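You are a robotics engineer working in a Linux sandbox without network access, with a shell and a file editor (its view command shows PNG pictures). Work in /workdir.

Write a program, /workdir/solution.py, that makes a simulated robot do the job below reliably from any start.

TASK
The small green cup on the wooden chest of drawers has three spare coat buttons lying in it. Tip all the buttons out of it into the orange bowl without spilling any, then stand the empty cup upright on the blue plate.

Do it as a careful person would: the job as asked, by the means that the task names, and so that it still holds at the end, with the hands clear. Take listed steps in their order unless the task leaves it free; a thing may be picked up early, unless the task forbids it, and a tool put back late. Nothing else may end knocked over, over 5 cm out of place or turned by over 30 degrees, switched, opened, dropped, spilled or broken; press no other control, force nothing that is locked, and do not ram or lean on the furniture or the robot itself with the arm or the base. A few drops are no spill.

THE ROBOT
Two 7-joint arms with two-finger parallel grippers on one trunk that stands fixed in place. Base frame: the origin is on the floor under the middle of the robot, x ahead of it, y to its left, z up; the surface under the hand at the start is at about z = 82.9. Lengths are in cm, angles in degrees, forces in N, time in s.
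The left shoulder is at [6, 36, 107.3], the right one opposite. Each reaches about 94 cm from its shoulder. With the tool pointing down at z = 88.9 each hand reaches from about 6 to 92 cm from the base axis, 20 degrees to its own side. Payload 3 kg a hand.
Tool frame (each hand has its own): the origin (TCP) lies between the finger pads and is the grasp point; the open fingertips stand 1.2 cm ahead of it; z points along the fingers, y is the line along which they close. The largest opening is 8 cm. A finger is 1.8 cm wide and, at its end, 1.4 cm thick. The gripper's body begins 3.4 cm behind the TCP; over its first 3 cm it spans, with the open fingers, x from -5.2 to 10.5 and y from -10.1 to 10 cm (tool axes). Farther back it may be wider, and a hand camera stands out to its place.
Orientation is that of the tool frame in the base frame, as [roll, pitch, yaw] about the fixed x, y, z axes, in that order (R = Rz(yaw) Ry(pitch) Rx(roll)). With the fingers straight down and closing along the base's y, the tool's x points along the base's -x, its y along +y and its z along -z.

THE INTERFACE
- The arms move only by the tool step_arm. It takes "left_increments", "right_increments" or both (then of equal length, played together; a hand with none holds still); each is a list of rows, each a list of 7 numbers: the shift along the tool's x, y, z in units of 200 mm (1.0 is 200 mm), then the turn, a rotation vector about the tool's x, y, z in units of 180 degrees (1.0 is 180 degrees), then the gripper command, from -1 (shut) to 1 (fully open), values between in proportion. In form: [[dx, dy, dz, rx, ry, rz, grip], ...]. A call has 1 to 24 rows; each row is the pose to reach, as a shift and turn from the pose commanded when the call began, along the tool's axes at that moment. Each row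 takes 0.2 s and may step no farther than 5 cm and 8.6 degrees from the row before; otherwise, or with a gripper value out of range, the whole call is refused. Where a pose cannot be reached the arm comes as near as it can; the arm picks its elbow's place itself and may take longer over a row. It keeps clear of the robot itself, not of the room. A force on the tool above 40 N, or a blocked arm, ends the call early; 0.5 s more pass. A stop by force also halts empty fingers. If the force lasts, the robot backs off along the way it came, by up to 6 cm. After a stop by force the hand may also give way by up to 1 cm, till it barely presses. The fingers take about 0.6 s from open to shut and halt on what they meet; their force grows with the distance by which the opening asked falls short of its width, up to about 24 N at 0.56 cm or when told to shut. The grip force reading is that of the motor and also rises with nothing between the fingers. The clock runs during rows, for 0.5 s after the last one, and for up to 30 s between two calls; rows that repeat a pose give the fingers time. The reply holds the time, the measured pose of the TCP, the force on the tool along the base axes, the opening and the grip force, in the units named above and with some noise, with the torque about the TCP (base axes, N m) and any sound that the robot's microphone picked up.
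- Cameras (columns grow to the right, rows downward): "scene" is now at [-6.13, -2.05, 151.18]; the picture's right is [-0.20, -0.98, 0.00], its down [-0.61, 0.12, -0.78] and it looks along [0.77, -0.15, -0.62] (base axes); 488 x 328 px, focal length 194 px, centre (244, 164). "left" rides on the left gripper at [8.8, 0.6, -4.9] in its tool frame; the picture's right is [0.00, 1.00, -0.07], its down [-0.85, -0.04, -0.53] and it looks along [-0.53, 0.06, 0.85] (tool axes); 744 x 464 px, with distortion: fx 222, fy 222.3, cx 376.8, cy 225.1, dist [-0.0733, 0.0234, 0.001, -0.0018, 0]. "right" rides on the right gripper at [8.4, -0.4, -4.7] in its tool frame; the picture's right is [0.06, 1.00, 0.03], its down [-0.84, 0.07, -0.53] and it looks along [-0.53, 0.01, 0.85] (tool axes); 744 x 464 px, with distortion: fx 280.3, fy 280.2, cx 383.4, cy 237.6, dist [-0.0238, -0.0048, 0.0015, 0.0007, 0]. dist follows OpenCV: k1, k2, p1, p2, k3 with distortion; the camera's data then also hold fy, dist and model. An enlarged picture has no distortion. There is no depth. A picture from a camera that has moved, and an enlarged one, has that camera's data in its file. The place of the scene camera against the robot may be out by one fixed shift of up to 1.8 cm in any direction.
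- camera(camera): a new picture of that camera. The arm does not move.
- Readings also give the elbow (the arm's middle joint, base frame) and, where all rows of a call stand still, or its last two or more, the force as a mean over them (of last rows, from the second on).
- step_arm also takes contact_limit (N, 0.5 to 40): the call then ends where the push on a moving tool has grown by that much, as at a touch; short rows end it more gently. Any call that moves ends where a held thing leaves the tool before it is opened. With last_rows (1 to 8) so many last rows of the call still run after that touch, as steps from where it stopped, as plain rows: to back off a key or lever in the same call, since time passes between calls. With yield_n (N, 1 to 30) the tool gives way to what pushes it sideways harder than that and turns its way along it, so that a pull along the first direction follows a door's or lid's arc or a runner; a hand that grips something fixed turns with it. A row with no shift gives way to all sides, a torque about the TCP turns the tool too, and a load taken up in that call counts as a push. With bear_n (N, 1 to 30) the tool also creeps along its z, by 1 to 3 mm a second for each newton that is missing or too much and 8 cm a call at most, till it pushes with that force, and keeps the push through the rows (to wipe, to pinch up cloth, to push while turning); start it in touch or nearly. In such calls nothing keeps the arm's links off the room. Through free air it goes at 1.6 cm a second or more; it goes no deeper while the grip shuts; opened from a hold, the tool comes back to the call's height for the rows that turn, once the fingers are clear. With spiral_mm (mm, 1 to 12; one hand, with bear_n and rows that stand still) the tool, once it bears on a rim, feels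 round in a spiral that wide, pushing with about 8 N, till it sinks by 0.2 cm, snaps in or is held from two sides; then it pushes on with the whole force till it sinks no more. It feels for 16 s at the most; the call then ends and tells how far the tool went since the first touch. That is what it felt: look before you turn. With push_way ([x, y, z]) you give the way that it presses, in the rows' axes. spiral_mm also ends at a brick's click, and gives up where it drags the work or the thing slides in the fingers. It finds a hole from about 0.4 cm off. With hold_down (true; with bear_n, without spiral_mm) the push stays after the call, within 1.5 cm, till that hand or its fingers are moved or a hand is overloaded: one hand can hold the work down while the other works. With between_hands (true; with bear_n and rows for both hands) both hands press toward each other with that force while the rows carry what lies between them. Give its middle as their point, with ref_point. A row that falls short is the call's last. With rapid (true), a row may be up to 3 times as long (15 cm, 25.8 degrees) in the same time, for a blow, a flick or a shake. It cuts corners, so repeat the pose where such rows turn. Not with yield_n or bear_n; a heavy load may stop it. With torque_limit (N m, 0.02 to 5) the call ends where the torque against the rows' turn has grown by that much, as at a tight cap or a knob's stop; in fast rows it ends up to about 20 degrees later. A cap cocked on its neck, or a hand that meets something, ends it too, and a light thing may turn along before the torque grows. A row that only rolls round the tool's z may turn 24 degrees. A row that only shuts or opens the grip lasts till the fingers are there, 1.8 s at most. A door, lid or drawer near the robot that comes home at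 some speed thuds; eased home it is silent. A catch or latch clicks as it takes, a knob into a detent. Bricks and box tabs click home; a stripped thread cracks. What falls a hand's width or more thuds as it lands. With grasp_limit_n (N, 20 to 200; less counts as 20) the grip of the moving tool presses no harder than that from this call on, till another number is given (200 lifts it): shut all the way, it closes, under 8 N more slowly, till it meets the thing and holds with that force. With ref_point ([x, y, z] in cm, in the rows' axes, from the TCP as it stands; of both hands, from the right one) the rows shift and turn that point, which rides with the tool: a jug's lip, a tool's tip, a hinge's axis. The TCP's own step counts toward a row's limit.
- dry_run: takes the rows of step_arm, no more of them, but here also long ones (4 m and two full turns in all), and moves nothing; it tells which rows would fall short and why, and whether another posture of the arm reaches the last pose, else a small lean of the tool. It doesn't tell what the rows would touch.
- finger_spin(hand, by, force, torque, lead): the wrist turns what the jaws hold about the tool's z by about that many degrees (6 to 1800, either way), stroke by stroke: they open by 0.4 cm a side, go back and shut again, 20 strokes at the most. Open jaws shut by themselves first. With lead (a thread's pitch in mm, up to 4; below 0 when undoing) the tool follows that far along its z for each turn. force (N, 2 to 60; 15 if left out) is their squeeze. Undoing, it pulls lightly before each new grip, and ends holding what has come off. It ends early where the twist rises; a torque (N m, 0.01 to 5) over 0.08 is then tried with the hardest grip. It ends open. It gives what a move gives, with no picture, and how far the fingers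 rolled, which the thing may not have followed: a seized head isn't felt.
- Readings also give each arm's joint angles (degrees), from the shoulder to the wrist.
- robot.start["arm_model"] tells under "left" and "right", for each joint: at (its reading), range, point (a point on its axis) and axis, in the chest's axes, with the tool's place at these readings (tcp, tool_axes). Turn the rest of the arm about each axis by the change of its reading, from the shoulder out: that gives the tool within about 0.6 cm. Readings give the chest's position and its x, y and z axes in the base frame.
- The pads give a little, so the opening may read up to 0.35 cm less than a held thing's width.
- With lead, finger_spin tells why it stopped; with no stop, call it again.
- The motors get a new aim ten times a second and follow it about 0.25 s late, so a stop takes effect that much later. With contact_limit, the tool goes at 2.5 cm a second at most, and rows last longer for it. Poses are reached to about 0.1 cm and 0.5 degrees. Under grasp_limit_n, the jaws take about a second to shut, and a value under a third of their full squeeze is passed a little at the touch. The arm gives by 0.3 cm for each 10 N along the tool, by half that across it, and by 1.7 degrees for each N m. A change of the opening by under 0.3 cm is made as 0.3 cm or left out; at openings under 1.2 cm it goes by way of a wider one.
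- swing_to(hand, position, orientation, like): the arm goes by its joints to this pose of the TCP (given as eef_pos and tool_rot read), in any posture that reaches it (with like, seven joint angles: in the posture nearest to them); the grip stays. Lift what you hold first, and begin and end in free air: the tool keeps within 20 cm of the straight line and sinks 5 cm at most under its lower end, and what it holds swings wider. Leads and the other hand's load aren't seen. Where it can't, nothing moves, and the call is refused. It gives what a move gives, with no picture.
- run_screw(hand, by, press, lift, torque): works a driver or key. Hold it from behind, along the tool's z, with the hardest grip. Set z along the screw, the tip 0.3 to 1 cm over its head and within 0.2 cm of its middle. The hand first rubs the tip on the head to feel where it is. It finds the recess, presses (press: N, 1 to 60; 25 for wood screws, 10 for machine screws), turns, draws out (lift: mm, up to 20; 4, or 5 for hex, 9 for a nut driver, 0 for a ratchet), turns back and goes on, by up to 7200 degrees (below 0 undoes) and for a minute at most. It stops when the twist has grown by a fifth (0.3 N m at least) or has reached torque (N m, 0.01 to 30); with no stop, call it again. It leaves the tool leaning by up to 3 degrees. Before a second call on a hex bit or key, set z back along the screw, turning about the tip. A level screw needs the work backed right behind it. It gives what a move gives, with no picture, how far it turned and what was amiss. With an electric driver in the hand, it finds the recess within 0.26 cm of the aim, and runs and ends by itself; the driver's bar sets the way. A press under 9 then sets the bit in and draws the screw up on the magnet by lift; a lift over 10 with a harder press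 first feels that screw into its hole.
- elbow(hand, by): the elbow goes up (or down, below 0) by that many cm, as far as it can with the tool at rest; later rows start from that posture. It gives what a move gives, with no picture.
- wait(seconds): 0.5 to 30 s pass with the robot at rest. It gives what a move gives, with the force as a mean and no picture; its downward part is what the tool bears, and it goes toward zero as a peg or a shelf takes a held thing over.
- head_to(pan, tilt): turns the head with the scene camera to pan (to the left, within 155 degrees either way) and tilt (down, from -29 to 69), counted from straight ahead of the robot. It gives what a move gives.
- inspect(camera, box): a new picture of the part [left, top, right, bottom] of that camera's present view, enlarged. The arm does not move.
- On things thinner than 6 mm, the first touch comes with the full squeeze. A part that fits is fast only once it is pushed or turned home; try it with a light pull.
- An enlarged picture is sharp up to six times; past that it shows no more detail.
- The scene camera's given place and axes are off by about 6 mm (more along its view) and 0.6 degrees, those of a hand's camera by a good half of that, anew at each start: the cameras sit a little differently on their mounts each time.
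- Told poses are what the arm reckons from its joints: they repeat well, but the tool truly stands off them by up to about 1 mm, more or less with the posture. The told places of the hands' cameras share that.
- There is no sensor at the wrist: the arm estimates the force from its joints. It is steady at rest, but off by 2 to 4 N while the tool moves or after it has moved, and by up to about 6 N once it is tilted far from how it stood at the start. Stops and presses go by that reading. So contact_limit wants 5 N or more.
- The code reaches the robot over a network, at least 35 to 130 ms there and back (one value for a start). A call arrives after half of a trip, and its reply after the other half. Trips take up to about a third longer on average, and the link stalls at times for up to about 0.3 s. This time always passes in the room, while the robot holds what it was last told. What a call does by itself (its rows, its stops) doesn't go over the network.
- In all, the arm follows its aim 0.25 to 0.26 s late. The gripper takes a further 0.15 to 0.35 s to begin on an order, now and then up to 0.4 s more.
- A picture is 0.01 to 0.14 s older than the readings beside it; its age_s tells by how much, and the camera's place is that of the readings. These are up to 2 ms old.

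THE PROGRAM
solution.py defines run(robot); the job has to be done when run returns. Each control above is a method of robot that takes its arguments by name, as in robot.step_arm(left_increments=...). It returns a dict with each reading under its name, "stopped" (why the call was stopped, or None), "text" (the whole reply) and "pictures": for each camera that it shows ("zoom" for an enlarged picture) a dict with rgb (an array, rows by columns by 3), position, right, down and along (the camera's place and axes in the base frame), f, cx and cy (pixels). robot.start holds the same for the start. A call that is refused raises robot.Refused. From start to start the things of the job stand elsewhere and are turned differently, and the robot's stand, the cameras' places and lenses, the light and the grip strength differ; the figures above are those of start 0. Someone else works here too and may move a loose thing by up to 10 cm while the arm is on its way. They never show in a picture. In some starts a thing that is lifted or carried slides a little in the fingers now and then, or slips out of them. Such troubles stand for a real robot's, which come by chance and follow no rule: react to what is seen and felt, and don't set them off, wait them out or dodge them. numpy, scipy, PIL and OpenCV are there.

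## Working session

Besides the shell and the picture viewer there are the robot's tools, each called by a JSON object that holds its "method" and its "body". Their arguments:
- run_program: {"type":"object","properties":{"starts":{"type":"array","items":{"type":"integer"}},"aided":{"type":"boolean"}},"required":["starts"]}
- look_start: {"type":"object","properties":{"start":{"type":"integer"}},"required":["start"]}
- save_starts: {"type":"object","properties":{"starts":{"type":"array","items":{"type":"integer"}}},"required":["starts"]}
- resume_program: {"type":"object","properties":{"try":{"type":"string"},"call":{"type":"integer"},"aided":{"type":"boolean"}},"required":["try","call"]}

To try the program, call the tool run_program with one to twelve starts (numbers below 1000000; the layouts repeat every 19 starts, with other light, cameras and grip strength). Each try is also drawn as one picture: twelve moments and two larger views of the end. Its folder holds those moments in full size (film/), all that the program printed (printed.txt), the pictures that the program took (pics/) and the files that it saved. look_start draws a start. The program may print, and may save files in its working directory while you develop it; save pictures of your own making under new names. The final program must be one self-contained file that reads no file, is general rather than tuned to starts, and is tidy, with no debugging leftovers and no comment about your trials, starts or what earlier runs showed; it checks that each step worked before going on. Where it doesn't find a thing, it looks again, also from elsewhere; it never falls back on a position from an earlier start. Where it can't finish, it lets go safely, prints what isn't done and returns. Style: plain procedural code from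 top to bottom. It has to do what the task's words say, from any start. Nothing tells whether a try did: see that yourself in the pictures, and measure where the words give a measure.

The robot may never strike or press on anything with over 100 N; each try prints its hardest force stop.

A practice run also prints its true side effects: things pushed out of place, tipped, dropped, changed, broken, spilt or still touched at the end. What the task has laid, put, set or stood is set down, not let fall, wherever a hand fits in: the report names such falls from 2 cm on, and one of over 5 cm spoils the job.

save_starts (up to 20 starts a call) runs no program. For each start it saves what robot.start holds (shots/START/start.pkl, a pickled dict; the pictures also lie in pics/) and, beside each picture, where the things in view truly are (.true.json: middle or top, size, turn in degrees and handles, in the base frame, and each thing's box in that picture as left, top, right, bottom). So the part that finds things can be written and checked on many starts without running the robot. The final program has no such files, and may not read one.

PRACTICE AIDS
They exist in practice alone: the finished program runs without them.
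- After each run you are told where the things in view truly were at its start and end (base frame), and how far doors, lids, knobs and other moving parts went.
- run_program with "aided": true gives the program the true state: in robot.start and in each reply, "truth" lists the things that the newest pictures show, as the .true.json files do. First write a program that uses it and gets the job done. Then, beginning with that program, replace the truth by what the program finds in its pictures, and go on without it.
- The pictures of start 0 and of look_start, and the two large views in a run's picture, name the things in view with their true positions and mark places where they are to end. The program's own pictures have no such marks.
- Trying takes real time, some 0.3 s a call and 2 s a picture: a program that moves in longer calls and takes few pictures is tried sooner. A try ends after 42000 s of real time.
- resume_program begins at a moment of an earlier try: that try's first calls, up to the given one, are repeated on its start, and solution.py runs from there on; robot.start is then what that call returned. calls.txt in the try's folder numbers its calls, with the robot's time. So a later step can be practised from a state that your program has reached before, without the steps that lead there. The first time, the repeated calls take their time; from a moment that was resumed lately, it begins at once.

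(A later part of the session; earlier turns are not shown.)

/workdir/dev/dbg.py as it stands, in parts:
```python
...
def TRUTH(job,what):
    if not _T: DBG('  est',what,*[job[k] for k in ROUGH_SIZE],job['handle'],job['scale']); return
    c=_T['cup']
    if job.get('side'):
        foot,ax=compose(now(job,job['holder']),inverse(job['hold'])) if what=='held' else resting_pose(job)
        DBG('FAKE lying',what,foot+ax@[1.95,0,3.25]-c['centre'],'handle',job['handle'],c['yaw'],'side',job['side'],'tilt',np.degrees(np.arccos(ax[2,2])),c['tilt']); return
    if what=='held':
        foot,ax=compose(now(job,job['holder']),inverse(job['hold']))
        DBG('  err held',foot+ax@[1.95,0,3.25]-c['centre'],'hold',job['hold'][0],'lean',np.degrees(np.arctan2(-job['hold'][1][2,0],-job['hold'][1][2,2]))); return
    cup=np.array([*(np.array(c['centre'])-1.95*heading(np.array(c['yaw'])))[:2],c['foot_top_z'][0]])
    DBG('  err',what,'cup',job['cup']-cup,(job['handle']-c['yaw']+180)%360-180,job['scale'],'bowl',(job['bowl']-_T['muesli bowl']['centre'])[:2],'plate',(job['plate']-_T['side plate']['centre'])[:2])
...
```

{"method": "run_program", "body": {"starts": [6000,6001,6003,6006,6008,6011,6012,6015,6017,6018], "aided": true}}

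```text
start 6000: the program ran to its end; ended at 277 s after 180 calls; force stops 0; side effects: none; picture: runs/036_start6000/film.png
truly, at the start (base frame, cm): cup middle [81.2, 19.5, 85.5], turned 20.0 degrees; muesli bowl middle [77.8, 6.0, 85.3], turned -180.0 degrees; side plate middle [89.6, -20.0, 83.4], turned 42.0 degrees; hand cream bottle middle [75.4, 35.1, 87.7], turned 151.0 degrees; earphone case middle [68.9, 40.7, 83.2], turned 114.0 degrees
truly, at the end (base frame, cm): cup middle [88.3, -17.6, 86.0], turned 104.0 degrees; muesli bowl middle [77.8, 6.0, 85.3], turned -180.0 degrees; coat button middle [80.2, 6.6, 83.5], turned 94.0 degrees; coat button middle [78.8, 5.5, 83.1], turned 0.0 degrees; coat button middle [79.8, 4.4, 83.5], turned -152.0 degrees; side plate middle [89.6, -20.0, 83.4], turned 42.0 degrees
truly, parts that move: top left pine drawer slides from 0 (shut) to 314 (open) mm: 0 at the start, 0 to 0 on the way, 0 at the end; top right pine drawer slides from 0 (shut) to 314 (open) mm: 0 at the start, 0 to 0 on the way, 0 at the end
FAKE toppled 257
Done: all 3 buttons lie in the bowl.
Done: the cup stands upright on the plate.

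start 6001: the program ran to its end; ended at 228 s after 143 calls; force stops 0; side effects: none; picture: runs/036_start6001/film.png
truly, at the start (base frame, cm): cup middle [85.9, 36.0, 85.2], turned 117.0 degrees; muesli bowl middle [78.1, 11.1, 85.0], turned -131.0 degrees; side plate middle [87.0, -24.6, 83.1], turned -21.0 degrees; hand cream bottle middle [74.5, 27.4, 86.9], turned 140.0 degrees
truly, at the end (base frame, cm): cup middle [86.9, -27.0, 85.7], turned -84.0 degrees; muesli bowl middle [78.1, 11.1, 85.0], turned -131.0 degrees; coat button middle [80.4, 11.5, 83.1], turned 80.0 degrees; coat button middle [78.8, 12.4, 82.8], turned 42.0 degrees; coat button middle [76.5, 11.6, 82.8], turned -174.0 degrees; side plate middle [87.0, -24.6, 83.1], turned -21.0 degrees; earphone case middle [71.3, 42.4, 85.4], turned 110.0 degrees
truly, parts that move: top left pine drawer slides from 0 (shut) to 314 (open) mm: 45 at the start, 45 to 45 on the way, 45 at the end; top right pine drawer slides from 0 (shut) to 314 (open) mm: 38.2 at the start, 38.2 to 38.2 on the way, 38.2 at the end
FAKE toppled 294
Done: all 3 buttons lie in the bowl.
Done: the cup stands upright on the plate.

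start 6003: the program ran to its end; ended at 303 s after 194 calls; force stops 0; side effects: none; picture: runs/036_start6003/film.png
truly, at the start (base frame, cm): cup middle [75.0, 19.6, 86.0], turned 103.0 degrees; muesli bowl middle [84.2, 3.1, 85.8], turned -160.0 degrees; side plate middle [77.4, -22.8, 83.9], turned 107.0 degrees; hand cream bottle middle [66.2, 30.0, 87.9], turned 161.0 degrees; earphone case middle [60.8, 36.2, 84.8], turned 180.0 degrees; hall table lamp middle [79.0, -51.7, 115.3], turned -158.0 degrees
truly, at the end (base frame, cm): cup middle [75.9, -23.7, 86.5], turned -151.0 degrees; muesli bowl middle [84.2, 3.1, 85.8], turned -160.0 degrees; coat button middle [86.4, 4.2, 83.6], turned -83.0 degrees; coat button middle [82.5, 1.7, 83.6], turned -28.0 degrees; coat button middle [86.3, 1.8, 83.6], turned -153.0 degrees; side plate middle [77.4, -22.8, 83.9], turned 107.0 degrees; hall table lamp middle [79.0, -51.7, 115.3], turned -158.0 degrees; earphone case middle [60.8, 36.2, 84.8], turned 180.0 degrees; hand cream bottle middle [66.2, 30.0, 87.9], turned 161.0 degrees
truly, parts that move: top left pine drawer slides from 0 (shut) to 314 (open) mm: 0 at the start, 0 to 0 on the way, 0 at the end; top right pine drawer slides from 0 (shut) to 314 (open) mm: 41 at the start, 41 to 41 on the way, 41 at the end
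FAKE toppled 15
Done: all 3 buttons lie in the bowl.
Done: the cup stands upright on the plate.

start 6006: the program ran to its end; ended at 166 s after 113 calls; force stops 0; side effects: none; picture: runs/036_start6006/film.png
truly, at the start (base frame, cm): cup middle [71.9, -29.1, 85.2], turned 140.0 degrees; muesli bowl middle [73.8, -53.2, 85.0], turned -46.0 degrees; side plate middle [53.0, -67.0, 83.1], turned -107.0 degrees
truly, at the end (base frame, cm): cup middle [54.2, -66.4, 85.7], turned 58.0 degrees; muesli bowl middle [73.8, -53.2, 85.0], turned -46.0 degrees; coat button middle [75.8, -54.6, 82.8], turned -152.0 degrees; coat button middle [72.2, -51.5, 82.8], turned -131.0 degrees; coat button middle [74.6, -51.6, 82.8], turned -168.0 degrees; side plate middle [53.0, -67.0, 83.1], turned -107.0 degrees
truly, parts that move: top left pine drawer slides from 0 (shut) to 314 (open) mm: 0 at the start, 0 to 0 on the way, 0 at the end; top right pine drawer slides from 0 (shut) to 314 (open) mm: 0 at the start, 0 to 0 on the way, 0 at the end
FAKE toppled 351
Done: all 3 buttons lie in the bowl.
Done: the cup stands upright on the plate.

start 6008: the program ran to its end; ended at 426 s after 253 calls; force stops 0; side effects: none; picture: runs/036_start6008/film.png
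truly, at the start (base frame, cm): cup middle [82.3, 12.2, 85.8], turned 69.0 degrees; muesli bowl middle [67.5, 3.4, 85.6], turned 89.0 degrees; side plate middle [78.6, -28.2, 83.6], turned -56.0 degrees; earphone case middle [70.7, 34.2, 86.2], turned 41.0 degrees; hand cream bottle middle [78.8, 30.3, 87.4], turned 148.0 degrees; hall table lamp middle [82.8, -65.5, 115.0], turned 178.0 degrees
truly, at the end (base frame, cm): cup middle [67.0, 4.3, 86.4], turned 136.0 degrees; muesli bowl middle [67.5, 3.6, 85.6], turned 90.0 degrees; coat button middle [69.6, 3.6, 84.4], turned 159.0 degrees; coat button middle [68.4, 4.4, 84.3], turned 179.0 degrees; coat button middle [67.0, 3.2, 84.0], turned 73.0 degrees; side plate middle [78.6, -28.2, 83.6], turned -56.0 degrees
truly, parts that move: top left pine drawer slides from 0 (shut) to 314 (open) mm: 0 at the start, 0 to 0 on the way, 0 at the end; top right pine drawer slides from 0 (shut) to 314 (open) mm: 0 at the start, 0 to 0 on the way, 0 at the end
FAKE toppled 322
Trouble: the cup is not between the fingers
Trouble: the cup has slid in the fingers
Trouble: the cup is not between the fingers
Trouble: no clear way to take the cup and go on with it
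Trouble: no clear way to take the cup and go on with it
Trouble: no clear way to take the cup and go on with it
Trouble: no clear way to take the cup and go on with it
Trouble: no clear way to take the cup and go on with it
Trouble: no clear way to take the cup and go on with it
Trouble: no clear way to take the cup and go on with it
Trouble: no clear way to take the cup and go on with it
Trouble: the plate is no longer where it was
Not done: the buttons have not been tipped into the bowl.
Not done: standing the cup on the plate.

start 6011: the program ran to its end; ended at 238 s after 144 calls; force stops 0; side effects: none; picture: runs/036_start6011/film.png
truly, at the start (base frame, cm): cup middle [76.8, 28.1, 86.0], turned -101.0 degrees; muesli bowl middle [67.4, 3.2, 85.8], turned -168.0 degrees; coat button middle [77.1, 30.0, 84.6], turned -121.0 degrees; side plate middle [81.1, -17.7, 83.8], turned -99.0 degrees; hall table lamp middle [91.9, -42.4, 115.3], turned -168.0 degrees; hand cream bottle middle [74.1, 39.9, 87.6], turned -169.0 degrees; earphone case middle [65.8, 43.5, 83.7], turned -159.0 degrees
truly, at the end (base frame, cm): cup middle [81.8, -18.5, 86.5], turned -82.0 degrees; muesli bowl middle [67.4, 3.2, 85.8], turned -168.0 degrees; coat button middle [69.5, 3.0, 83.6], turned -151.0 degrees; coat button middle [67.5, 4.2, 83.6], turned 15.0 degrees; coat button middle [68.1, 1.0, 83.6], turned 18.0 degrees; side plate middle [81.1, -17.7, 83.8], turned -99.0 degrees; earphone case middle [65.8, 43.5, 83.7], turned -159.0 degrees
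truly, parts that move: top left pine drawer slides from 0 (shut) to 314 (open) mm: 0 at the start, 0 to 0 on the way, 0 at the end; top right pine drawer slides from 0 (shut) to 314 (open) mm: 0 at the start, 0 to 0 on the way, 0 at the end
FAKE toppled 60
Done: all 3 buttons lie in the bowl.
Done: the cup stands upright on the plate.

start 6012: the program ran to its end; ended at 268 s after 155 calls; force stops 0; side effects: none; picture: runs/036_start6012/film.png
truly, at the start (base frame, cm): cup middle [79.0, 19.9, 84.8], turned -173.0 degrees; muesli bowl middle [64.2, 8.2, 84.6], turned -159.0 degrees; side plate middle [85.3, -19.3, 82.7], turned -92.0 degrees; hand cream bottle middle [69.9, 27.3, 86.6], turned -160.0 degrees
truly, at the end (base frame, cm): cup middle [86.6, -18.0, 85.3], turned 14.0 degrees; muesli bowl middle [64.2, 8.2, 84.6], turned -159.0 degrees; coat button middle [61.9, 8.4, 82.4], turned -64.0 degrees; coat button middle [65.9, 9.4, 82.4], turned -57.0 degrees; coat button middle [63.6, 10.0, 82.4], turned -58.0 degrees; side plate middle [85.3, -19.3, 82.7], turned -92.0 degrees; earphone case middle [63.3, 41.6, 82.5], turned 1.0 degrees; hand cream bottle middle [69.9, 27.3, 86.6], turned -160.0 degrees
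truly, parts that move: top left pine drawer slides from 0 (shut) to 314 (open) mm: 0 at the start, 0 to 0 on the way, 0 at the end; top right pine drawer slides from 0 (shut) to 314 (open) mm: 0 at the start, 0 to 0 on the way, 0 at the end
FAKE toppled 177
Trouble: the cup is not between the fingers
Done: all 3 buttons lie in the bowl.
Done: the cup stands upright on the plate.

start 6015: the program ran to its end; ended at 377 s after 224 calls; force stops 0; side effects: hall cup tipped; picture: runs/036_start6015/film.png
truly, at the start (base frame, cm): cup middle [69.0, 14.8, 85.4], turned 79.0 degrees; muesli bowl middle [92.7, -3.9, 85.2], turned -40.0 degrees; coat button middle [68.6, 13.0, 84.0], turned 59.0 degrees; side plate middle [70.6, -30.3, 83.3], turned -45.0 degrees; hand cream bottle middle [71.3, 25.0, 87.4], turned -133.0 degrees
truly, at the end (base frame, cm): cup middle [82.1, 14.7, 84.5], turned 85.0 degrees; muesli bowl middle [92.7, -3.9, 85.2], turned -40.0 degrees; side plate middle [70.6, -30.3, 83.3], turned -45.0 degrees
truly, parts that move: top left pine drawer slides from 0 (shut) to 314 (open) mm: 0 at the start, 0 to 0 on the way, 0 at the end
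Trouble: the cup is not between the fingers
Trouble: no clear way to take the cup and go on with it
Trouble: no clear way to take the cup and go on with it
Trouble: no clear way to take the cup and go on with it
Trouble: no clear way to take the cup and go on with it
Trouble: no clear way to take the cup and go on with it
Trouble: no clear way to take the cup and go on with it
Trouble: no clear way to take the cup and go on with it
Trouble: no clear way to take the cup and go on with it
Trouble: no clear way to take the cup and go on with it
Trouble: no clear way to take the cup and go on with it
Trouble: no clear way to take the cup and go on with it
Not done: the buttons have not been tipped into the bowl.
Not done: standing the cup on the plate.

start 6017: the program ran to its end; ended at 220 s after 139 calls; force stops 0; side effects: none; picture: runs/036_start6017/film.png
truly, at the start (base frame, cm): cup middle [81.0, 31.7, 85.5], turned -34.0 degrees; muesli bowl middle [70.7, 3.3, 85.3], turned 138.0 degrees; side plate middle [84.2, -18.2, 83.4], turned -154.0 degrees; hand cream bottle middle [62.6, 31.9, 87.0], turned 132.0 degrees; earphone case middle [60.9, 39.5, 83.2], turned 160.0 degrees
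truly, at the end (base frame, cm): cup middle [86.1, -17.9, 86.0], turned -16.0 degrees; muesli bowl middle [70.7, 3.3, 85.3], turned 138.0 degrees; coat button middle [72.2, 3.7, 83.1], turned 18.0 degrees; coat button middle [69.2, 2.4, 83.1], turned -37.0 degrees; coat button middle [72.0, 1.3, 83.1], turned -68.0 degrees; side plate middle [84.2, -18.2, 83.4], turned -154.0 degrees; hand cream bottle middle [62.6, 31.9, 87.0], turned 132.0 degrees; earphone case middle [60.9, 39.5, 83.2], turned 160.0 degrees
truly, parts that move: top left pine drawer slides from 0 (shut) to 314 (open) mm: 0 at the start, 0 to 0 on the way, 0 at the end; top right pine drawer slides from 0 (shut) to 314 (open) mm: 0 at the start, 0 to 0 on the way, 0 at the end
FAKE toppled 213
Done: all 3 buttons lie in the bowl.
Done: the cup stands upright on the plate.

start 6018: the program ran to its end; ended at 157 s after 107 calls; force stops 0; side effects: none; picture: runs/036_start6018/film.png
truly, at the start (base frame, cm): cup middle [68.4, 16.4, 85.0], turned 80.0 degrees; muesli bowl middle [87.6, -5.6, 84.8], turned -130.0 degrees; coat button middle [68.0, 14.6, 83.6], turned 60.0 degrees; side plate middle [70.1, -22.6, 82.8], turned -162.0 degrees; hand cream bottle middle [81.1, 24.0, 86.5], turned 151.0 degrees; earphone case middle [70.4, 33.4, 83.7], turned 141.0 degrees; hall table lamp middle [86.3, -63.7, 114.3], turned -166.0 degrees
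truly, at the end (base frame, cm): cup middle [72.0, -24.9, 85.5], turned -46.0 degrees; muesli bowl middle [87.6, -5.6, 84.8], turned -130.0 degrees; coat button middle [89.6, -4.1, 82.6], turned 64.0 degrees; side plate middle [70.1, -22.6, 82.8], turned -162.0 degrees
truly, parts that move: top left pine drawer slides from 0 (shut) to 314 (open) mm: 39.1 at the start, 39.1 to 39.1 on the way, 39.1 at the end; top right pine drawer slides from 0 (shut) to 314 (open) mm: 0 at the start, 0 to 0 on the way, 0 at the end
FAKE toppled 56
Done: all 3 buttons lie in the bowl.
Done: the cup stands upright on the plate.
```

```bash
cd /workdir; python dev/summ.py 036 | sed -E 's/<FAKE lying held[^>]*tilt ([^>]*)>/(\1)/g; s/<<stopped in row [0-9]+ \([a-z]+ hand\): the force on the tool changed[^>]*>>/<tch>/g; s/FAKE lying //g' | cut -c1-700; grep -hE " lying" runs/036*/log.txt | grep -v FAKE | awk '$4>0.05{printf "%s/%s/%s ",$2,$4,$5}'
```

```text
036_start6000 dq 6.0 
    L y-142.5 l20.0 c10.3 
    L y-142.5 l20.0 c10.3 hov[0.06 0.09 0.17] s0. s0.05 touch-0.04 
    R y7.5 l43.0 c6.09 hov[-0.25 -0.07 0.6 ] s0.07 <tch> <FAKE toppled 257> 
    L y-165.0 l-20.0 c13.61 hov[-0.48 0.12 0.73] s-0.25 s0.17 touch0.02 
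    R y-52.5 l43.0 c6.38 hov[-0.17 -0.04 0.64] s0.04 s0.04 recheck bowl scene 0.0 0.42 3.22 thud108 thud120 thud125 <buttons 3> s0.11 touch0.45 <buttons 3>
036_start6001 dq 4.0 
    L y-232.5 l-35.0 c12.97 
    L y-232.5 l-35.0 c12.97 hov[-0.34 0.04 0.49] s0.05 s0.05 touch-0.04 
    R y0.0 l43.0 c6.64 hov[-0.25 0.03 0.18] s0.06 <tch> <FAKE toppled 294> 
    R y-225.0 l43.0 c7.84 hov[ 0.03 -0.1 0.12] s0.07 s0.04 thud105 <buttons 3> recheck plate left 0.05 0.4 4.21 s0.12 touch0.52 <MISSING ['plate']> <buttons 3>
036_start6003 dq 14.0 
    L y-187.5 l0.0 c9.7 
    L y-187.5 l0.0 c9.7 hov[-0.03 0.14 0.16] s-0.03 s-0.03 touch-0.08 
    R y15.0 l43.0 c6.49 hov[0.02 0.03 0.2 ] s0.02 <tch> <FAKE toppled 15> <survey [-0.05  0.09 -0.21] handle 222.58 -137.0 side -1.0 tilt 90.0 89> 
    L y-232.5 l-72.0 c14.61 <hover [-0.08  0.03 -0.07] handle 221.94 -137.0 side -1.0 tilt 90.0 89> s-0.04 (89.81 89) s-0.04 (0.31 1) touch0.38 
    R y-135.0 l43.0 c7.32 hov[-0.09 0.09 0.31] s0.15 s0.13 recheck bowl scene 0.0 0.4 3.58 thud105 thud117 <REFUSED> <buttons 3> s0.19 touch0.54 <buttons 3>
036_start6006 dq 7.0 
    R y-30.0 l43.0 c6.23 hov[-0.1 0.12 0.28] s-0.04 <FAKE toppled 351> 
    R y37.5 l43.0 c6.17 hov[-0.02 0.11 0.19] s0.05 s-0.01 recheck bowl scene 0.08 0.67 2.13 <FOUND AGAIN bowl [0.3  0.29 0.  ]> s0.03 <buttons 3> recheck plate left 0.0 0.21 6.08 s0.18 touch0.55 <buttons 3>
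036_start6008 dq 4.0 
    L y-195.0 l-20.0 c13.61 
    L y-195.0 l-20.0 c13.61 hov[ 0.07 0.07 -0.06] s-0.04 s-0.05 touch0.02 
    R y22.5 l43.0 c7.71 hov[-0.22 0.16 0.45] s0.06 <FAKE toppled 322> 
    R y-52.5 l43.0 c7.64 hov[-0.29 0.2 0.36] s0.12 <<stopped (right hand): the held thing left the tool; the commanded pose is now th>> <Trouble: the cup is not between the fingers> 
    R y-52.5 l43.0 c8.39 hov[-0.34 0.2 0.4 ] s0.13 s0. <Trouble: the cup has slid in the fingers> <<stopped (right hand): the held thing left the tool; the commanded pose is now th>> <Trouble: the cup is not between the fingers> <MISSING ['cup']> <Trouble: no clear way to take the cup and go on with it> <MISSING ['cup']> <Trouble: no clear way to take the cup and go on with it> <Trouble: no clear way to take the cup and go on with it> <MISSING ['cup']> <Trouble: no clear way to take the cup and go on with it> <Trouble: no clear way to take the cup and go on with it> <Trouble: no clear way to take the cup and go on with it> <MISSING ['cup']> <Trouble: no clear way to take the cup and go on wi
036_start6011 dq 6.0 
    L y-30.0 l-20.0 c12.86 
    L y-30.0 l-20.0 c12.86 hov[ 0.01 -0.07 -0.17] s0.02 s0.38 touch0.02 
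    R y45.0 l43.0 c8.47 hov[-0.12 -0.1 0.32] s0.11 <FAKE toppled 60> <survey [-0.13  0.26 -0.12] handle 101.08 101.0 side 1.0 tilt 90.0 89> 
    R y60.0 l43.0 c15.17 <hover [-0.31  0.14  0.21] handle 101.24 101.0 side 1.0 tilt 90.0 89> s0.04 (89.46 89) s-0.29 (0.1 2) <buttons 3> recheck plate left 0.0 0.33 2.6 s0.16 (0.1 1) touch0.65 <buttons 3>
036_start6012 dq 8.0 
    L y-187.5 l20.0 c11.6 
    L y-187.5 l20.0 c11.6 hov[-0.19 -0.13 0.27] s0.01 s-0.03 touch-0.04 
    R y-45.0 l43.0 c7.73 hov[-0.4 -0.02 0.47] s-0.04 <FAKE toppled 177> <survey [-0.41 -0.07  0.44] handle 245.1 -116.0 side -1.0 tilt 90.0 89> 
    R y-52.5 l43.0 c8.75 <hover [-0.1  -0.16 -0.17] handle 245.03 -116.0 side -1.0 tilt 90.0 89> s-0.23 (89.89 88) <<stopped (right hand): the held thing left the tool; the commanded pose is now th>> <Trouble: the cup is not between the fingers> <survey [-0.38 -0.05  0.42] handle 249.11 -111.0 side -1.0 tilt 90.0 89> 
    R y-52.5 l43.0 c10.01 <hover [-0.07 -0.11 -0.14] handle 249.03 -111.0 side -1.0 tilt 90.0 89> s-0.02 (90.22 89) s0.01 (0.22 2) <buttons 3> recheck plate left 0.0 0.33 4.16 s0.05 (0.22 2) touch0.72 <buttons 3>
036_start6015 dq 6.0 
    R y30.0 l43.0 c14.11 hov[-0.04 0.13 0.24] s0.1 <<stopped (right hand): the held thing left the tool; the commanded pose is now th>> <Trouble: the cup is not between the fingers> <survey [ 0.09  0.28 -0.02] handle 85.91 85.0 side -1.0 tilt 90.0 89> <Trouble: no clear way to take the cup and go on with it> <survey [-0.22  0.22  0.39] handle 84.8 85.0 side -1.0 tilt 90.0 89> <Trouble: no clear way to take the cup and go on with it> <survey [-0.14  0.22  0.42] handle 85.25 85.0 side -1.0 tilt 90.0 89> <Trouble: no clear way to take the cup and go on with it> <survey [-0.13  0.23  0.45] handle 85.04 85.0 side -1.0 tilt 90.0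 89> <Trouble: no clear way to take the cup and go on with it> <survey
036_start6017 dq 5.0 
    L y-15.0 l43.0 c10.82 hov[-0.05 -0.05 0.3 ] s0.09 <FAKE toppled 213> 
    L y-135.0 l-35.0 c10.45 hov[ 0.17 0.06 -0.4 ] s-0.03 s0.04 touch0.02 
    R y-22.5 l43.0 c6.81 hov[0.19 0.26 0.16] s0.02 s0.05 recheck bowl scene 0.0 0.42 9.65 thud108 <buttons 3> recheck plate left 0.0 0.27 3.52 s0.05 touch0.52 <MISSING ['plate']> <buttons 3>
036_start6018 dq 4.0 
    R y22.5 l43.0 c7.2 hov[-0.03 0.07 0.51] s0.02 <FAKE toppled 56> 
    R y-187.5 l43.0 c9.76 hov[-0.12 0.04 0.17] s0. s0.03 thud105 thud111 <buttons 3> <FOUND AGAIN plate [-0.31  0.34  0.  ]> s0.05 touch0.45 <buttons 3>
0.83/0.44/-0.29 0.83/0.54/0.24 0.82/0.56/-0.3 0.83/0.55/-0.27 0.8/0.58/-0.18 0.81/0.59/-0.18 0.81/0.6/-0.2 0.81/0.6/-0.13 0.82/0.6/-0.16 0.82/0.62/-0.13 0.88/0.6/-0.09 0.8/0.6/-0.18 0.8/0.61/-0.19 0.82/0.62/-0.12 0.82/0.6/-0.17 0.8/0.59/-0.2 
```

```bash
cd /workdir && cat build.sh && ./build.sh final && wc -l solution.py && awk 'length>120' solution.py | head; grep -n "DBG\|NOTE(\|TRUTH\|truth" solution.py | head
```

```text
#!/bin/bash
cd /workdir
if [ "$1" = final ]; then cat src/*.py | grep -vE '^\s*(DBG|NOTE|TRUTH)\(' > solution.py; else cat src/*.py dev/dbg.py > solution.py; fi
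python -m py_compile solution.py && wc -l solution.py
1248 solution.py
1248 solution.py
```

```bash
cd /workdir && sed -n 1,420p solution.py
```

```text
"""Tip the buttons out of the green cup into the orange bowl, then stand the cup on the blue plate.

The hand cameras find the things and map what else stands on the chest. The cup is held by its
body. Where one grasp cannot serve for all of the job, the cup is stood on a free spot and taken
again; a cup that has slipped out is found and taken again too, also if it lies on its side.

Lengths are in cm and angles in degrees. A pose is a pair (place, rotation matrix), a path is such
a pair of arrays, and a hold is the pose of the tool in the cup's frame, which has its origin in
the foot, z toward the mouth and x toward the handle.
"""
import cv2
import numpy as np
from numpy.linalg import norm
from scipy import ndimage
from scipy.optimize import least_squares
from scipy.spatial import ConvexHull
from scipy.spatial.transform import Rotation, Slerp

UP = np.array([0.0, 0.0, 1.0])
FLAT = np.array([1.0, 1.0, 0.0])
INWARD = {"left": -1, "right": 1}
OTHER = {"left": "right", "right": "left"}
OPEN, SHUT = 1.0, -1.0
YAWS = np.arange(0.0, 360.0, 15.0)

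ROUGH_TOP = 83.0    # first guess at the height of the chest's top, which is then measured
ROUGH_SIZE = {"cup": (3.1, 6.5), "bowl": (6.6, 6.1), "plate": (9.5, 2.2)}    # radius, height
PLATE_FLOOR = 0.8   # height of the plate's well
HANDLE_DROOP = 23   # below level, when the cup lies on its side
BUTTON_RADIUS = 1.2
BUTTONS = 3
ROUNDS = 12         # how often the cup may be taken

LEANS = (0, 20, -20, -35, 43, -50)    # of the tool; above 0 its camera is on the lower side
POUR_LEAN = 43
RIGHTING_LEANS = (43, -62, -72)       # against the axis of a lying cup
TILTS = (142, 155)  # how far the cup is tipped at first, and if a button is still missing then
PAD = 0.3           # the middle of the finger pads lies this far ahead of the TCP
HOVER = 6.0         # the open fingers wait this far above a grasp
LIFT = 2.0          # the grasp is checked at this height
EXTRA_PICK = 3.0    # cost of taking the cup once more, in the units of strain()


# ---------------------------------------------------------------- geometry

def unit(v):
    return v / np.maximum(norm(v, axis=-1, keepdims=True), 1e-9)


def dot(a, b):
    return np.sum(a * b, axis=-1)


def spin(axis, angle, v):
    """Turn v about an axis that is square to it."""
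    t = np.radians(angle)[..., None]
    return np.cos(t) * v + np.sin(t) * np.cross(axis, v)


def heading(yaw):
    return spin(UP, yaw, np.array([1.0, 0.0, 0.0]))


def yaw_of(v):
    return np.degrees(np.arctan2(v[..., 1], v[..., 0]))


def angle_about(axis, a, b):
    return np.degrees(np.arctan2(dot(np.cross(a, b), axis), dot(a, b)))


def turned(yaw, pitch=0.0):
    angles = np.stack(np.broadcast_arrays(pitch, yaw), axis=-1)
    matrices = Rotation.from_euler("yz", angles.reshape(-1, 2), degrees=True).as_matrix()
    return matrices.reshape(angles.shape[:-1] + (3, 3))


def leaning(yaw, lean):
    """The tool pointing down, then swung by lean toward the heading yaw."""
    return turned(yaw, 180.0 - lean)


def combinations(*values):
    return [a.ravel() for a in np.meshgrid(*values, indexing="ij")]


def compose(outer, inner):
    return outer[0] + (outer[1] @ inner[0][..., None])[..., 0], outer[1] @ inner[1]


def inverse(pose):
    return -pose[1].T @ pose[0], pose[1].T


def raised(pose, by):
    return pose[0] + by * UP, pose[1]


def part(path, index):
    return path[0][index], path[1][index]


def line(a, b, count=12, long_way=False):
    """The straight path from pose a to pose b, turning about one fixed axis."""
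    t = np.linspace(0, 1, count)[:, None]
    turn = Rotation.from_matrix(b[1] @ a[1].T).as_rotvec()
    if long_way:
        turn = turn - 2 * np.pi * unit(turn)
    return a[0] + t * (b[0] - a[0]), Rotation.from_rotvec(t * turn).as_matrix() @ a[1]


def circle(radius, count=60):
    return radius * heading(np.linspace(0, 360, count, endpoint=False))


# ---------------------------------------------------------------- the arms

def tool_pose(readings, hand):
    rotation = Rotation.from_euler("xyz", readings[hand + "_tool_rot"], degrees=True)
    return np.array(readings[hand + "_eef_pos"]), rotation.as_matrix()


def read_arm(start, hand):
    """Link lengths, joint ranges, the camera's mount and balls (x, y, z, radius) round the hand."""
    model, camera = start["arm_model"][hand], start["pictures"][hand]
    points, axes = np.array(model["point"]), np.array(model["axis"])
    upper, crank, fore = norm(points[[1, 2, 4]] - points[3], axis=1)
    lens = compose(inverse(tool_pose(start, hand)), (camera["position"], camera_axes(camera)))
    balls = [(x, y, -4.6, 1.2) for x in (-0.9, 0.9) for y in np.linspace(-9, 9, 13)]
    balls += [(0, y, z, r) for y in np.linspace(-7.4, 7.4, 7) for z, r in ((-7, 2.7), (-9.5, 3.1))]
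    balls += [(-4.6, y, z, 0.8) for y in (-1.7, 0, 1.7) for z in (-5, -6.6, -8.2)]
    balls += [(0, s * y, z, 1.1) for s in (-1, 1) for y, z in ((4.7, 0.3), (5.3, -1.3), (6, -2.8))]
    balls += [(0, -6.5, -12.5, 3), (0, 6.5, -12.5, 3), (5, 0, -8.7, 1.3)]
    balls += [(0, 0, z, 4.8) for z in (-13.5, -19, -24.3)]
    balls += [(*(lens[0] - 1.9 * lens[1][:, 2]), 2.2)]
    return {"inward": INWARD[hand], "shoulder": points[0] + start["chest position"],
            "upper": upper, "upper_skew": np.degrees(np.arcsin(crank / upper)),
            "fore": fore, "fore_skew": np.degrees(np.arcsin(crank / fore)),
            "offset": norm(np.cross(points[6] - points[5], axes[6])),
            "length": abs(dot(model["tcp"] - points[5], axes[6])),
            "range": np.array(model["range"]), "lens": lens, "balls": np.array(balls)}


def posture(arm, pose):
    """Joint angles and wrist geometry that give these tool poses with the elbow up."""
    z, a, b = pose[1][..., 2], arm["upper"], arm["fore"]
    behind = pose[0] - arm["length"] * z - arm["shoulder"]
    wrist = aim = behind - 0.5 * arm["offset"] * unit(behind)
    for _ in range(12):
        wrist = wrist + 0.6 * (aim - wrist)
        span, out = norm(wrist, axis=-1), unit(wrist * FLAT)
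        d, rise = np.clip(span, 15, a + b - 0.3), np.arcsin(wrist[..., 2] / span)
        pitch = rise - np.arccos((b * b + d * d - a * a) / (2 * b * d)) - np.radians(arm["fore_skew"])
        fore = np.cos(pitch)[..., None] * out + np.sin(pitch)[..., None] * UP
        onward = behind - wrist + b * fore
        aside = unit(onward - dot(onward, z)[..., None] * z)
        aim = behind - arm["offset"] * aside
    hinge, side = np.cross(aside, z), arm["inward"]
    lift = np.degrees(rise + np.arccos((a * a + d * d - b * b) / (2 * a * d))) + arm["upper_skew"]
    lowest = arm["range"][6].mean() - 180
    roll = (side * angle_about(z, hinge, pose[1][..., 1]) - lowest) % 360 + lowest
    joints = np.stack([side * yaw_of(out), 90 - lift, 0 * lift, lift - np.degrees(pitch),
                       side * angle_about(fore, np.cross(UP, out), hinge),
                       angle_about(hinge, fore, z), roll], axis=-1)
    slack = np.where(norm(aim - wrist, axis=-1) < 0.3, a + b - span, 0.0)
    return {"joints": joints, "slack": slack, "wrist": wrist + arm["shoulder"],
            "fore": fore, "bulge": side * hinge}


def pose_at(arm, joints):
    """The inverse of posture()."""
    q, side = joints.T, arm["inward"]
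    across = heading(side * q[0] + 90)
    fore = spin(across, q[1] + q[3], UP)
    wrist = (arm["shoulder"] + arm["upper"] * spin(across, q[1] + arm["upper_skew"], UP)
             + arm["fore"] * spin(across, q[1] + q[3] - arm["fore_skew"], UP))
    hinge = spin(fore, side * q[4], across)
    z = spin(hinge, q[5], fore)
    y = spin(z, side * q[6], hinge)
    place = wrist + arm["offset"] * np.cross(z, hinge) + arm["length"] * z
    return place, np.stack([np.cross(y, z), y, z], axis=-1)


# ---------------------------------------------------------------- pictures

def camera_axes(picture):
    return np.stack([picture["right"], picture["down"], picture["along"]], axis=1)


def lens_of(picture):
    matrix = [[picture["f"], 0, picture["cx"] - 0.5],
              [0, picture.get("fy", picture["f"]), picture["cy"] - 0.5], [0, 0, 1]]
    return np.array(matrix), np.array(picture.get("dist", np.zeros(5)), float)


def project(picture, points):
    matrix, (k1, k2, p1, p2, k3) = lens_of(picture)
    local = (points - picture["position"]) @ camera_axes(picture)
    slope = local[..., :2] / np.maximum(local[..., 2:], 1e-3)
    x, y = np.moveaxis(np.clip(slope, -2, 2), -1, 0)
    rr = np.minimum(x * x + y * y, 3.5)
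    skew = np.stack([2 * p1 * x * y + p2 * (rr + 2 * x * x), 2 * p2 * x * y + p1 * (rr + 2 * y * y)], -1)
    bent = slope * (1 + rr * (k1 + rr * (k2 + rr * k3)))[..., None] + skew
    return bent * matrix.diagonal()[:2] + matrix[:2, 2]


def sample(picture, image, points):
    """The image's values where these points appear, and whether they are in view."""
    u, v = np.moveaxis(np.round(project(picture, points)).astype(int), -1, 0)
    rows, columns = image.shape[:2]
    seen = (u >= 0) & (u < columns) & (v >= 0) & (v < rows)
    return image[np.clip(v, 0, rows - 1), np.clip(u, 0, columns - 1)], seen


def shows(picture, mask, points):
    return np.logical_and(*sample(picture, mask, points))


def on_level(picture, slope, z):
    ray = camera_axes(picture) @ [*slope, 1.0]
    return picture["position"] + ray * (z - picture["position"][2]) / min(ray[2], -1e-3)


def white_of(picture):
    """The camera's colour cast, from the palest part of a picture that shows the wall."""
    pixels = picture["rgb"][::3, ::3].reshape(-1, 3).astype(float)
    pixels = pixels[pixels.max(axis=1) < 250]
    palest = pixels[pixels.min(axis=1) >= np.percentile(pixels.min(axis=1), 80)]
    return np.median(unit(palest), axis=0) * np.sqrt(3)


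def developed(job, camera, picture):
    """Add white-balanced log colours: red over green, green over blue, the blue's level, the cup's hue."""
    smooth = cv2.GaussianBlur(picture["rgb"].astype(np.float32), (0, 0), 0.8)
    r, g, b = np.moveaxis(np.log(smooth / job["white"][camera] + 6), -1, 0)
    green = np.minimum(g - b, 1.0) - 2 * abs(r - g + 0.03)
    return dict(picture, camera=camera, red=r - g, yellow=g - b, light=b, green=green)


def take(job, camera):
    return developed(job, camera, job["robot"].camera(camera=camera)["pictures"][camera])


def enlarge(job, picture, middle, radius):
    """An enlarged picture of a ball in the camera's present view; the same picture if that is no gain."""
    corners = middle + radius * np.stack(combinations(*[(-0.8, 0.8)] * 3), axis=1)
    pixels = np.clip(project(picture, corners), 0, picture["rgb"].shape[1::-1]).astype(int)
    low, high = pixels.min(axis=0), pixels.max(axis=0)
    if min(high - low) < 12 or high[1] - low[1] > 0.6 * len(picture["rgb"]):
        return picture
    reply = job["robot"].inspect(camera=picture["camera"], box=low.tolist() + high.tolist())
    return developed(job, picture["camera"], reply["pictures"]["zoom"])


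# ---------------------------------------------------------------- finding the things

def find_dish(picture, name, near, within):
    """The bowl or plate by its round rim: (share of the rim that shows, place of the foot)."""
    radius, height = ROUGH_SIZE[name]
    warmth = picture["red"] + picture["yellow"]
    if name == "plate":
        inside, outside = warmth < -0.3, warmth > -0.3
    else:
        inside = (abs(warmth) < 0.4) & (picture["light"] > np.percentile(picture["light"], 15) + 0.3)
        orange = np.exp(picture["light"]) * np.expm1(warmth) * (picture["red"] > 0.1)
        outside = ndimage.maximum_filter((warmth > 0.45) & (orange > 12), 3)
    steps = np.arange(-within, within, 0.3)
    pad = int(radius / 0.3) + 4
    steps = np.r_[steps[0] + 0.3 * np.arange(-pad, 0), steps, steps[-1] + 0.3 * np.arange(1, pad + 1)]
    grid = near + np.stack(np.meshgrid(steps, steps, [height], indexing="ij"), axis=-1)[:, :, 0]
    inside, outside = shows(picture, inside, grid), shows(picture, outside, grid)

    def shifted(mask, by):
        i, j = pad + np.round(by[:2] / 0.3).astype(int)
        return mask[i:i - 2 * pad, j:j - 2 * pad]

    share = np.mean([shifted(inside, (radius - 1.5) * way) & shifted(inside, (radius - 0.7) * way)
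                     & (shifted(outside, (radius + 0.2) * way) | shifted(outside, (radius + 0.6) * way))
                     for way in circle(1.0, 48)], axis=0)
    peak = np.unravel_index(ndimage.gaussian_filter(share, 1.0).argmax(), share.shape)
    return share[peak], grid[pad:, pad:][peak] - height * UP


def cup_rings(scale):
    radius, height = ROUGH_SIZE["cup"]
    return scale * np.concatenate([circle(radius - 0.3), circle(radius) + 0.3 * UP,
                                   circle(radius) + height * UP])


def cup_pose(place, handle, side):
    """The cup standing on a place (side 0), or lying on it with the mouth left (1) or right (-1) of the handle."""
    radius, height = ROUGH_SIZE["cup"]
    axes = turned(handle, HANDLE_DROOP * abs(side)) @ Rotation.from_euler("x", -90 * side, degrees=True).as_matrix()
    return place + abs(side) * (radius * UP - height / 2 * axes[..., 2]), axes


def cup_points(place, handle, side, scale):
    foot, axes = cup_pose(place, handle, side)
    return foot + cup_rings(scale) @ axes.T


def green_outlines(picture):
    for level in (0.15, 0.3, 0.45, 0.6):
        mask = cv2.morphologyEx((picture["green"] > level).astype(np.uint8), cv2.MORPH_CLOSE, np.ones((3, 3)))
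        for contour in cv2.findContours(mask, cv2.RETR_LIST, cv2.CHAIN_APPROX_NONE)[0]:
            if cv2.contourArea(contour, oriented=True) < -60:
                yield contour[:, 0]


def slopes_of(picture, outline):
    """Ray slopes of an outline, without the stretches along the picture's border."""
    inner = ((outline > 1) & (outline < np.array(picture["rgb"].shape[1::-1]) - 2)).all(axis=1)
    pixels = outline[inner][::1 + len(outline) // 250] if inner.any() else outline
    return cv2.undistortPoints(pixels[:, None].astype(float), *lens_of(picture))[:, 0]


def encloses(picture, outline, point):
    return cv2.pointPolygonTest(cv2.convexHull(outline), project(picture, point).tolist(), False) > 0


def misfit(picture, slopes, points, mount=np.zeros(6)):
    """How far rays pass outside the silhouette of these points, given an error of the camera's mount."""
    local = (points - picture["position"]) @ camera_axes(picture) - mount[:3]
    local = local @ Rotation.from_rotvec(mount[3:], degrees=True).as_matrix()
    edges = ConvexHull(local[:, :2] / np.maximum(local[:, 2:], 1.0)).equations
    return (slopes @ edges[:, :2].T + edges[:, 2]).max(axis=1) * local[:, 2].mean()


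def softened(errors, scale):
    """Residuals that weigh like a few measurements and give little weight to the handle or glints."""
    return np.sign(errors) * np.sqrt(np.log1p((errors / scale) ** 2) * 20 / len(errors))


def fit_outline(picture, outline, points_for, count):
    """Lay the silhouette of points_for(x) on an outline, with x small: (share of its edge that is met, x)."""
    slopes, x = slopes_of(picture, outline), np.zeros(count)
    for softness in (0.4, 0.12):
        x = least_squares(lambda v: np.r_[softened(misfit(picture, slopes, points_for(v)), softness), v],
                          x, max_nfev=15).x
    pixels = np.clip(project(picture, points_for(x)), -3000, 3000).round().astype(np.int32)
    leeway = 3 + 0.35 * picture["f"] / norm(points_for(x).mean(axis=0) - picture["position"])
    seen, edge = np.zeros((2,) + picture["green"].shape, np.uint8)
    cv2.polylines(seen, [outline], True, 1, int(leeway))
    cv2.polylines(edge, [cv2.convexHull(pixels)], True, 1)
    return (seen & edge).sum() / max(edge.sum(), 1), x


def find_cup(picture, near, within, handle=0.0, side=0):
    """The cup's body: (share of its edge that shows, place, slopes of the outline, heading if it lies)."""
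    radius, height = ROUGH_SIZE["cup"]
    spread, best = np.array([2.0, 2.0, 0.7]), (0.0, near, None, handle)
    for outline in green_outlines(picture):
        slopes, foot = slopes_of(picture, outline), near
        if not encloses(picture, outline, near + height / 2 * UP):
            foot = on_level(picture, slopes.mean(axis=0), near[2] + height / 2) - height / 2 * UP
        size = cv2.contourArea(cv2.convexHull(slopes.astype(np.float32)))
        size *= dot(foot - picture["position"], picture["along"]) ** 2 / (np.pi * radius ** 2)
        if norm(foot - near) < within and 0.5 < size < 8:
            share, x = fit_outline(picture, outline, lambda v: cup_points(
                foot + spread * v[:3], handle + 20 * side * v[3], side, 1 + 0.02 * v[4]), 5)
            if share > best[0] + 0.12:    # a later, tighter outline may be the rim's inner edge
                best = (share, foot + spread * x[:3] * FLAT, slopes, handle + 20 * side * x[3])
    return best


def sight(picture, name, near, within):
    return find_cup(picture, near, within)[:2] if name == "cup" else find_dish(picture, name, near, within)


def locate(pictures, name, near, within):
    """The place at which the pictures agree best on seeing this thing; None unless two of them do."""
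    most, place = 1.05, None
    for _, guess in [sight(picture, name, near, within) for picture in pictures]:
        scores, places = map(np.array, zip(*[sight(picture, name, guess, 6) for picture in pictures]))
        scores[scores < (0.6 if name == "cup" else 0.4)] = 0
        if scores.sum() > most:
            distances = norm([picture["position"] - guess for picture in pictures], axis=1)
            most, place = scores.sum(), np.average(places, axis=0, weights=(scores / distances) ** 4)
    return place


def fit_cup(views, place, handle, side):
    """Place, heading and scale of the cup's body from all its outlines; the cameras may sit slightly off."""
    spread = np.r_[5, 5, 1.5, 10 * side, 0.012, np.full(12, 0.33)]
    guess = np.r_[place, handle, 1.0, np.zeros(12)]

    def residuals(x, softness):
        value = guess + x * spread
        mounts = {"left": value[5:11], "right": value[11:]}
        points = cup_points(value[:3], value[3], side, value[4])
        return np.concatenate([softened(misfit(picture, slopes, points, mounts[picture["camera"]]), softness)
                               for picture, slopes in views] + [x])

    x = np.zeros(len(guess))
    for softness in (0.3, 0.08):
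        x = least_squares(residuals, x, args=(softness,), max_nfev=25).x
    value = guess + x * spread
    return value[:3], value[3], value[4]


def find_handle(pictures, foot):
    """The heading at which a standing cup's handle falls on green in all pictures."""
    yaws = np.arange(0.0, 360.0, 2.0)
    points = foot + cup_balls(1.0)[-6:-1, :3] @ turned(yaws).transpose(0, 2, 1)
    green = [np.clip(sample(picture, picture["green"], points)[0], 0, 0.4) for picture in pictures]
    return yaws[ndimage.gaussian_filter1d(np.mean(green, axis=(0, 2)), 2, mode="wrap").argmax()]


def find_lying_cup(picture, near):
    """(place, handle, side) of a lying cup, seen from above. Its handle sits nearer the mouth than the foot."""
    fits = [find_cup(picture, near, 13, yaw, 1) for yaw in range(0, 180, 30)]
    share, place, _, yaw = max(fits, key=lambda fit: fit[0])
    out, along = combinations(np.linspace(4.6, 6.2, 17), np.linspace(-3.2, 3.2, 65))
    for handle in (yaw, yaw + 180):
        middle = place + ROUGH_SIZE["cup"][0] * UP
        points = middle + np.c_[out, along, 0 * out] @ turned(handle, HANDLE_DROOP).T
        green = shows(picture, picture["green"] > 0.15, points)
        if share > 0.7 and green.mean() > 0.2 and abs(along[green].mean()) > 0.04:
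            return place, handle, np.sign(along[green].mean())
    raise RuntimeError("it cannot be made out how the cup stands or lies")
```

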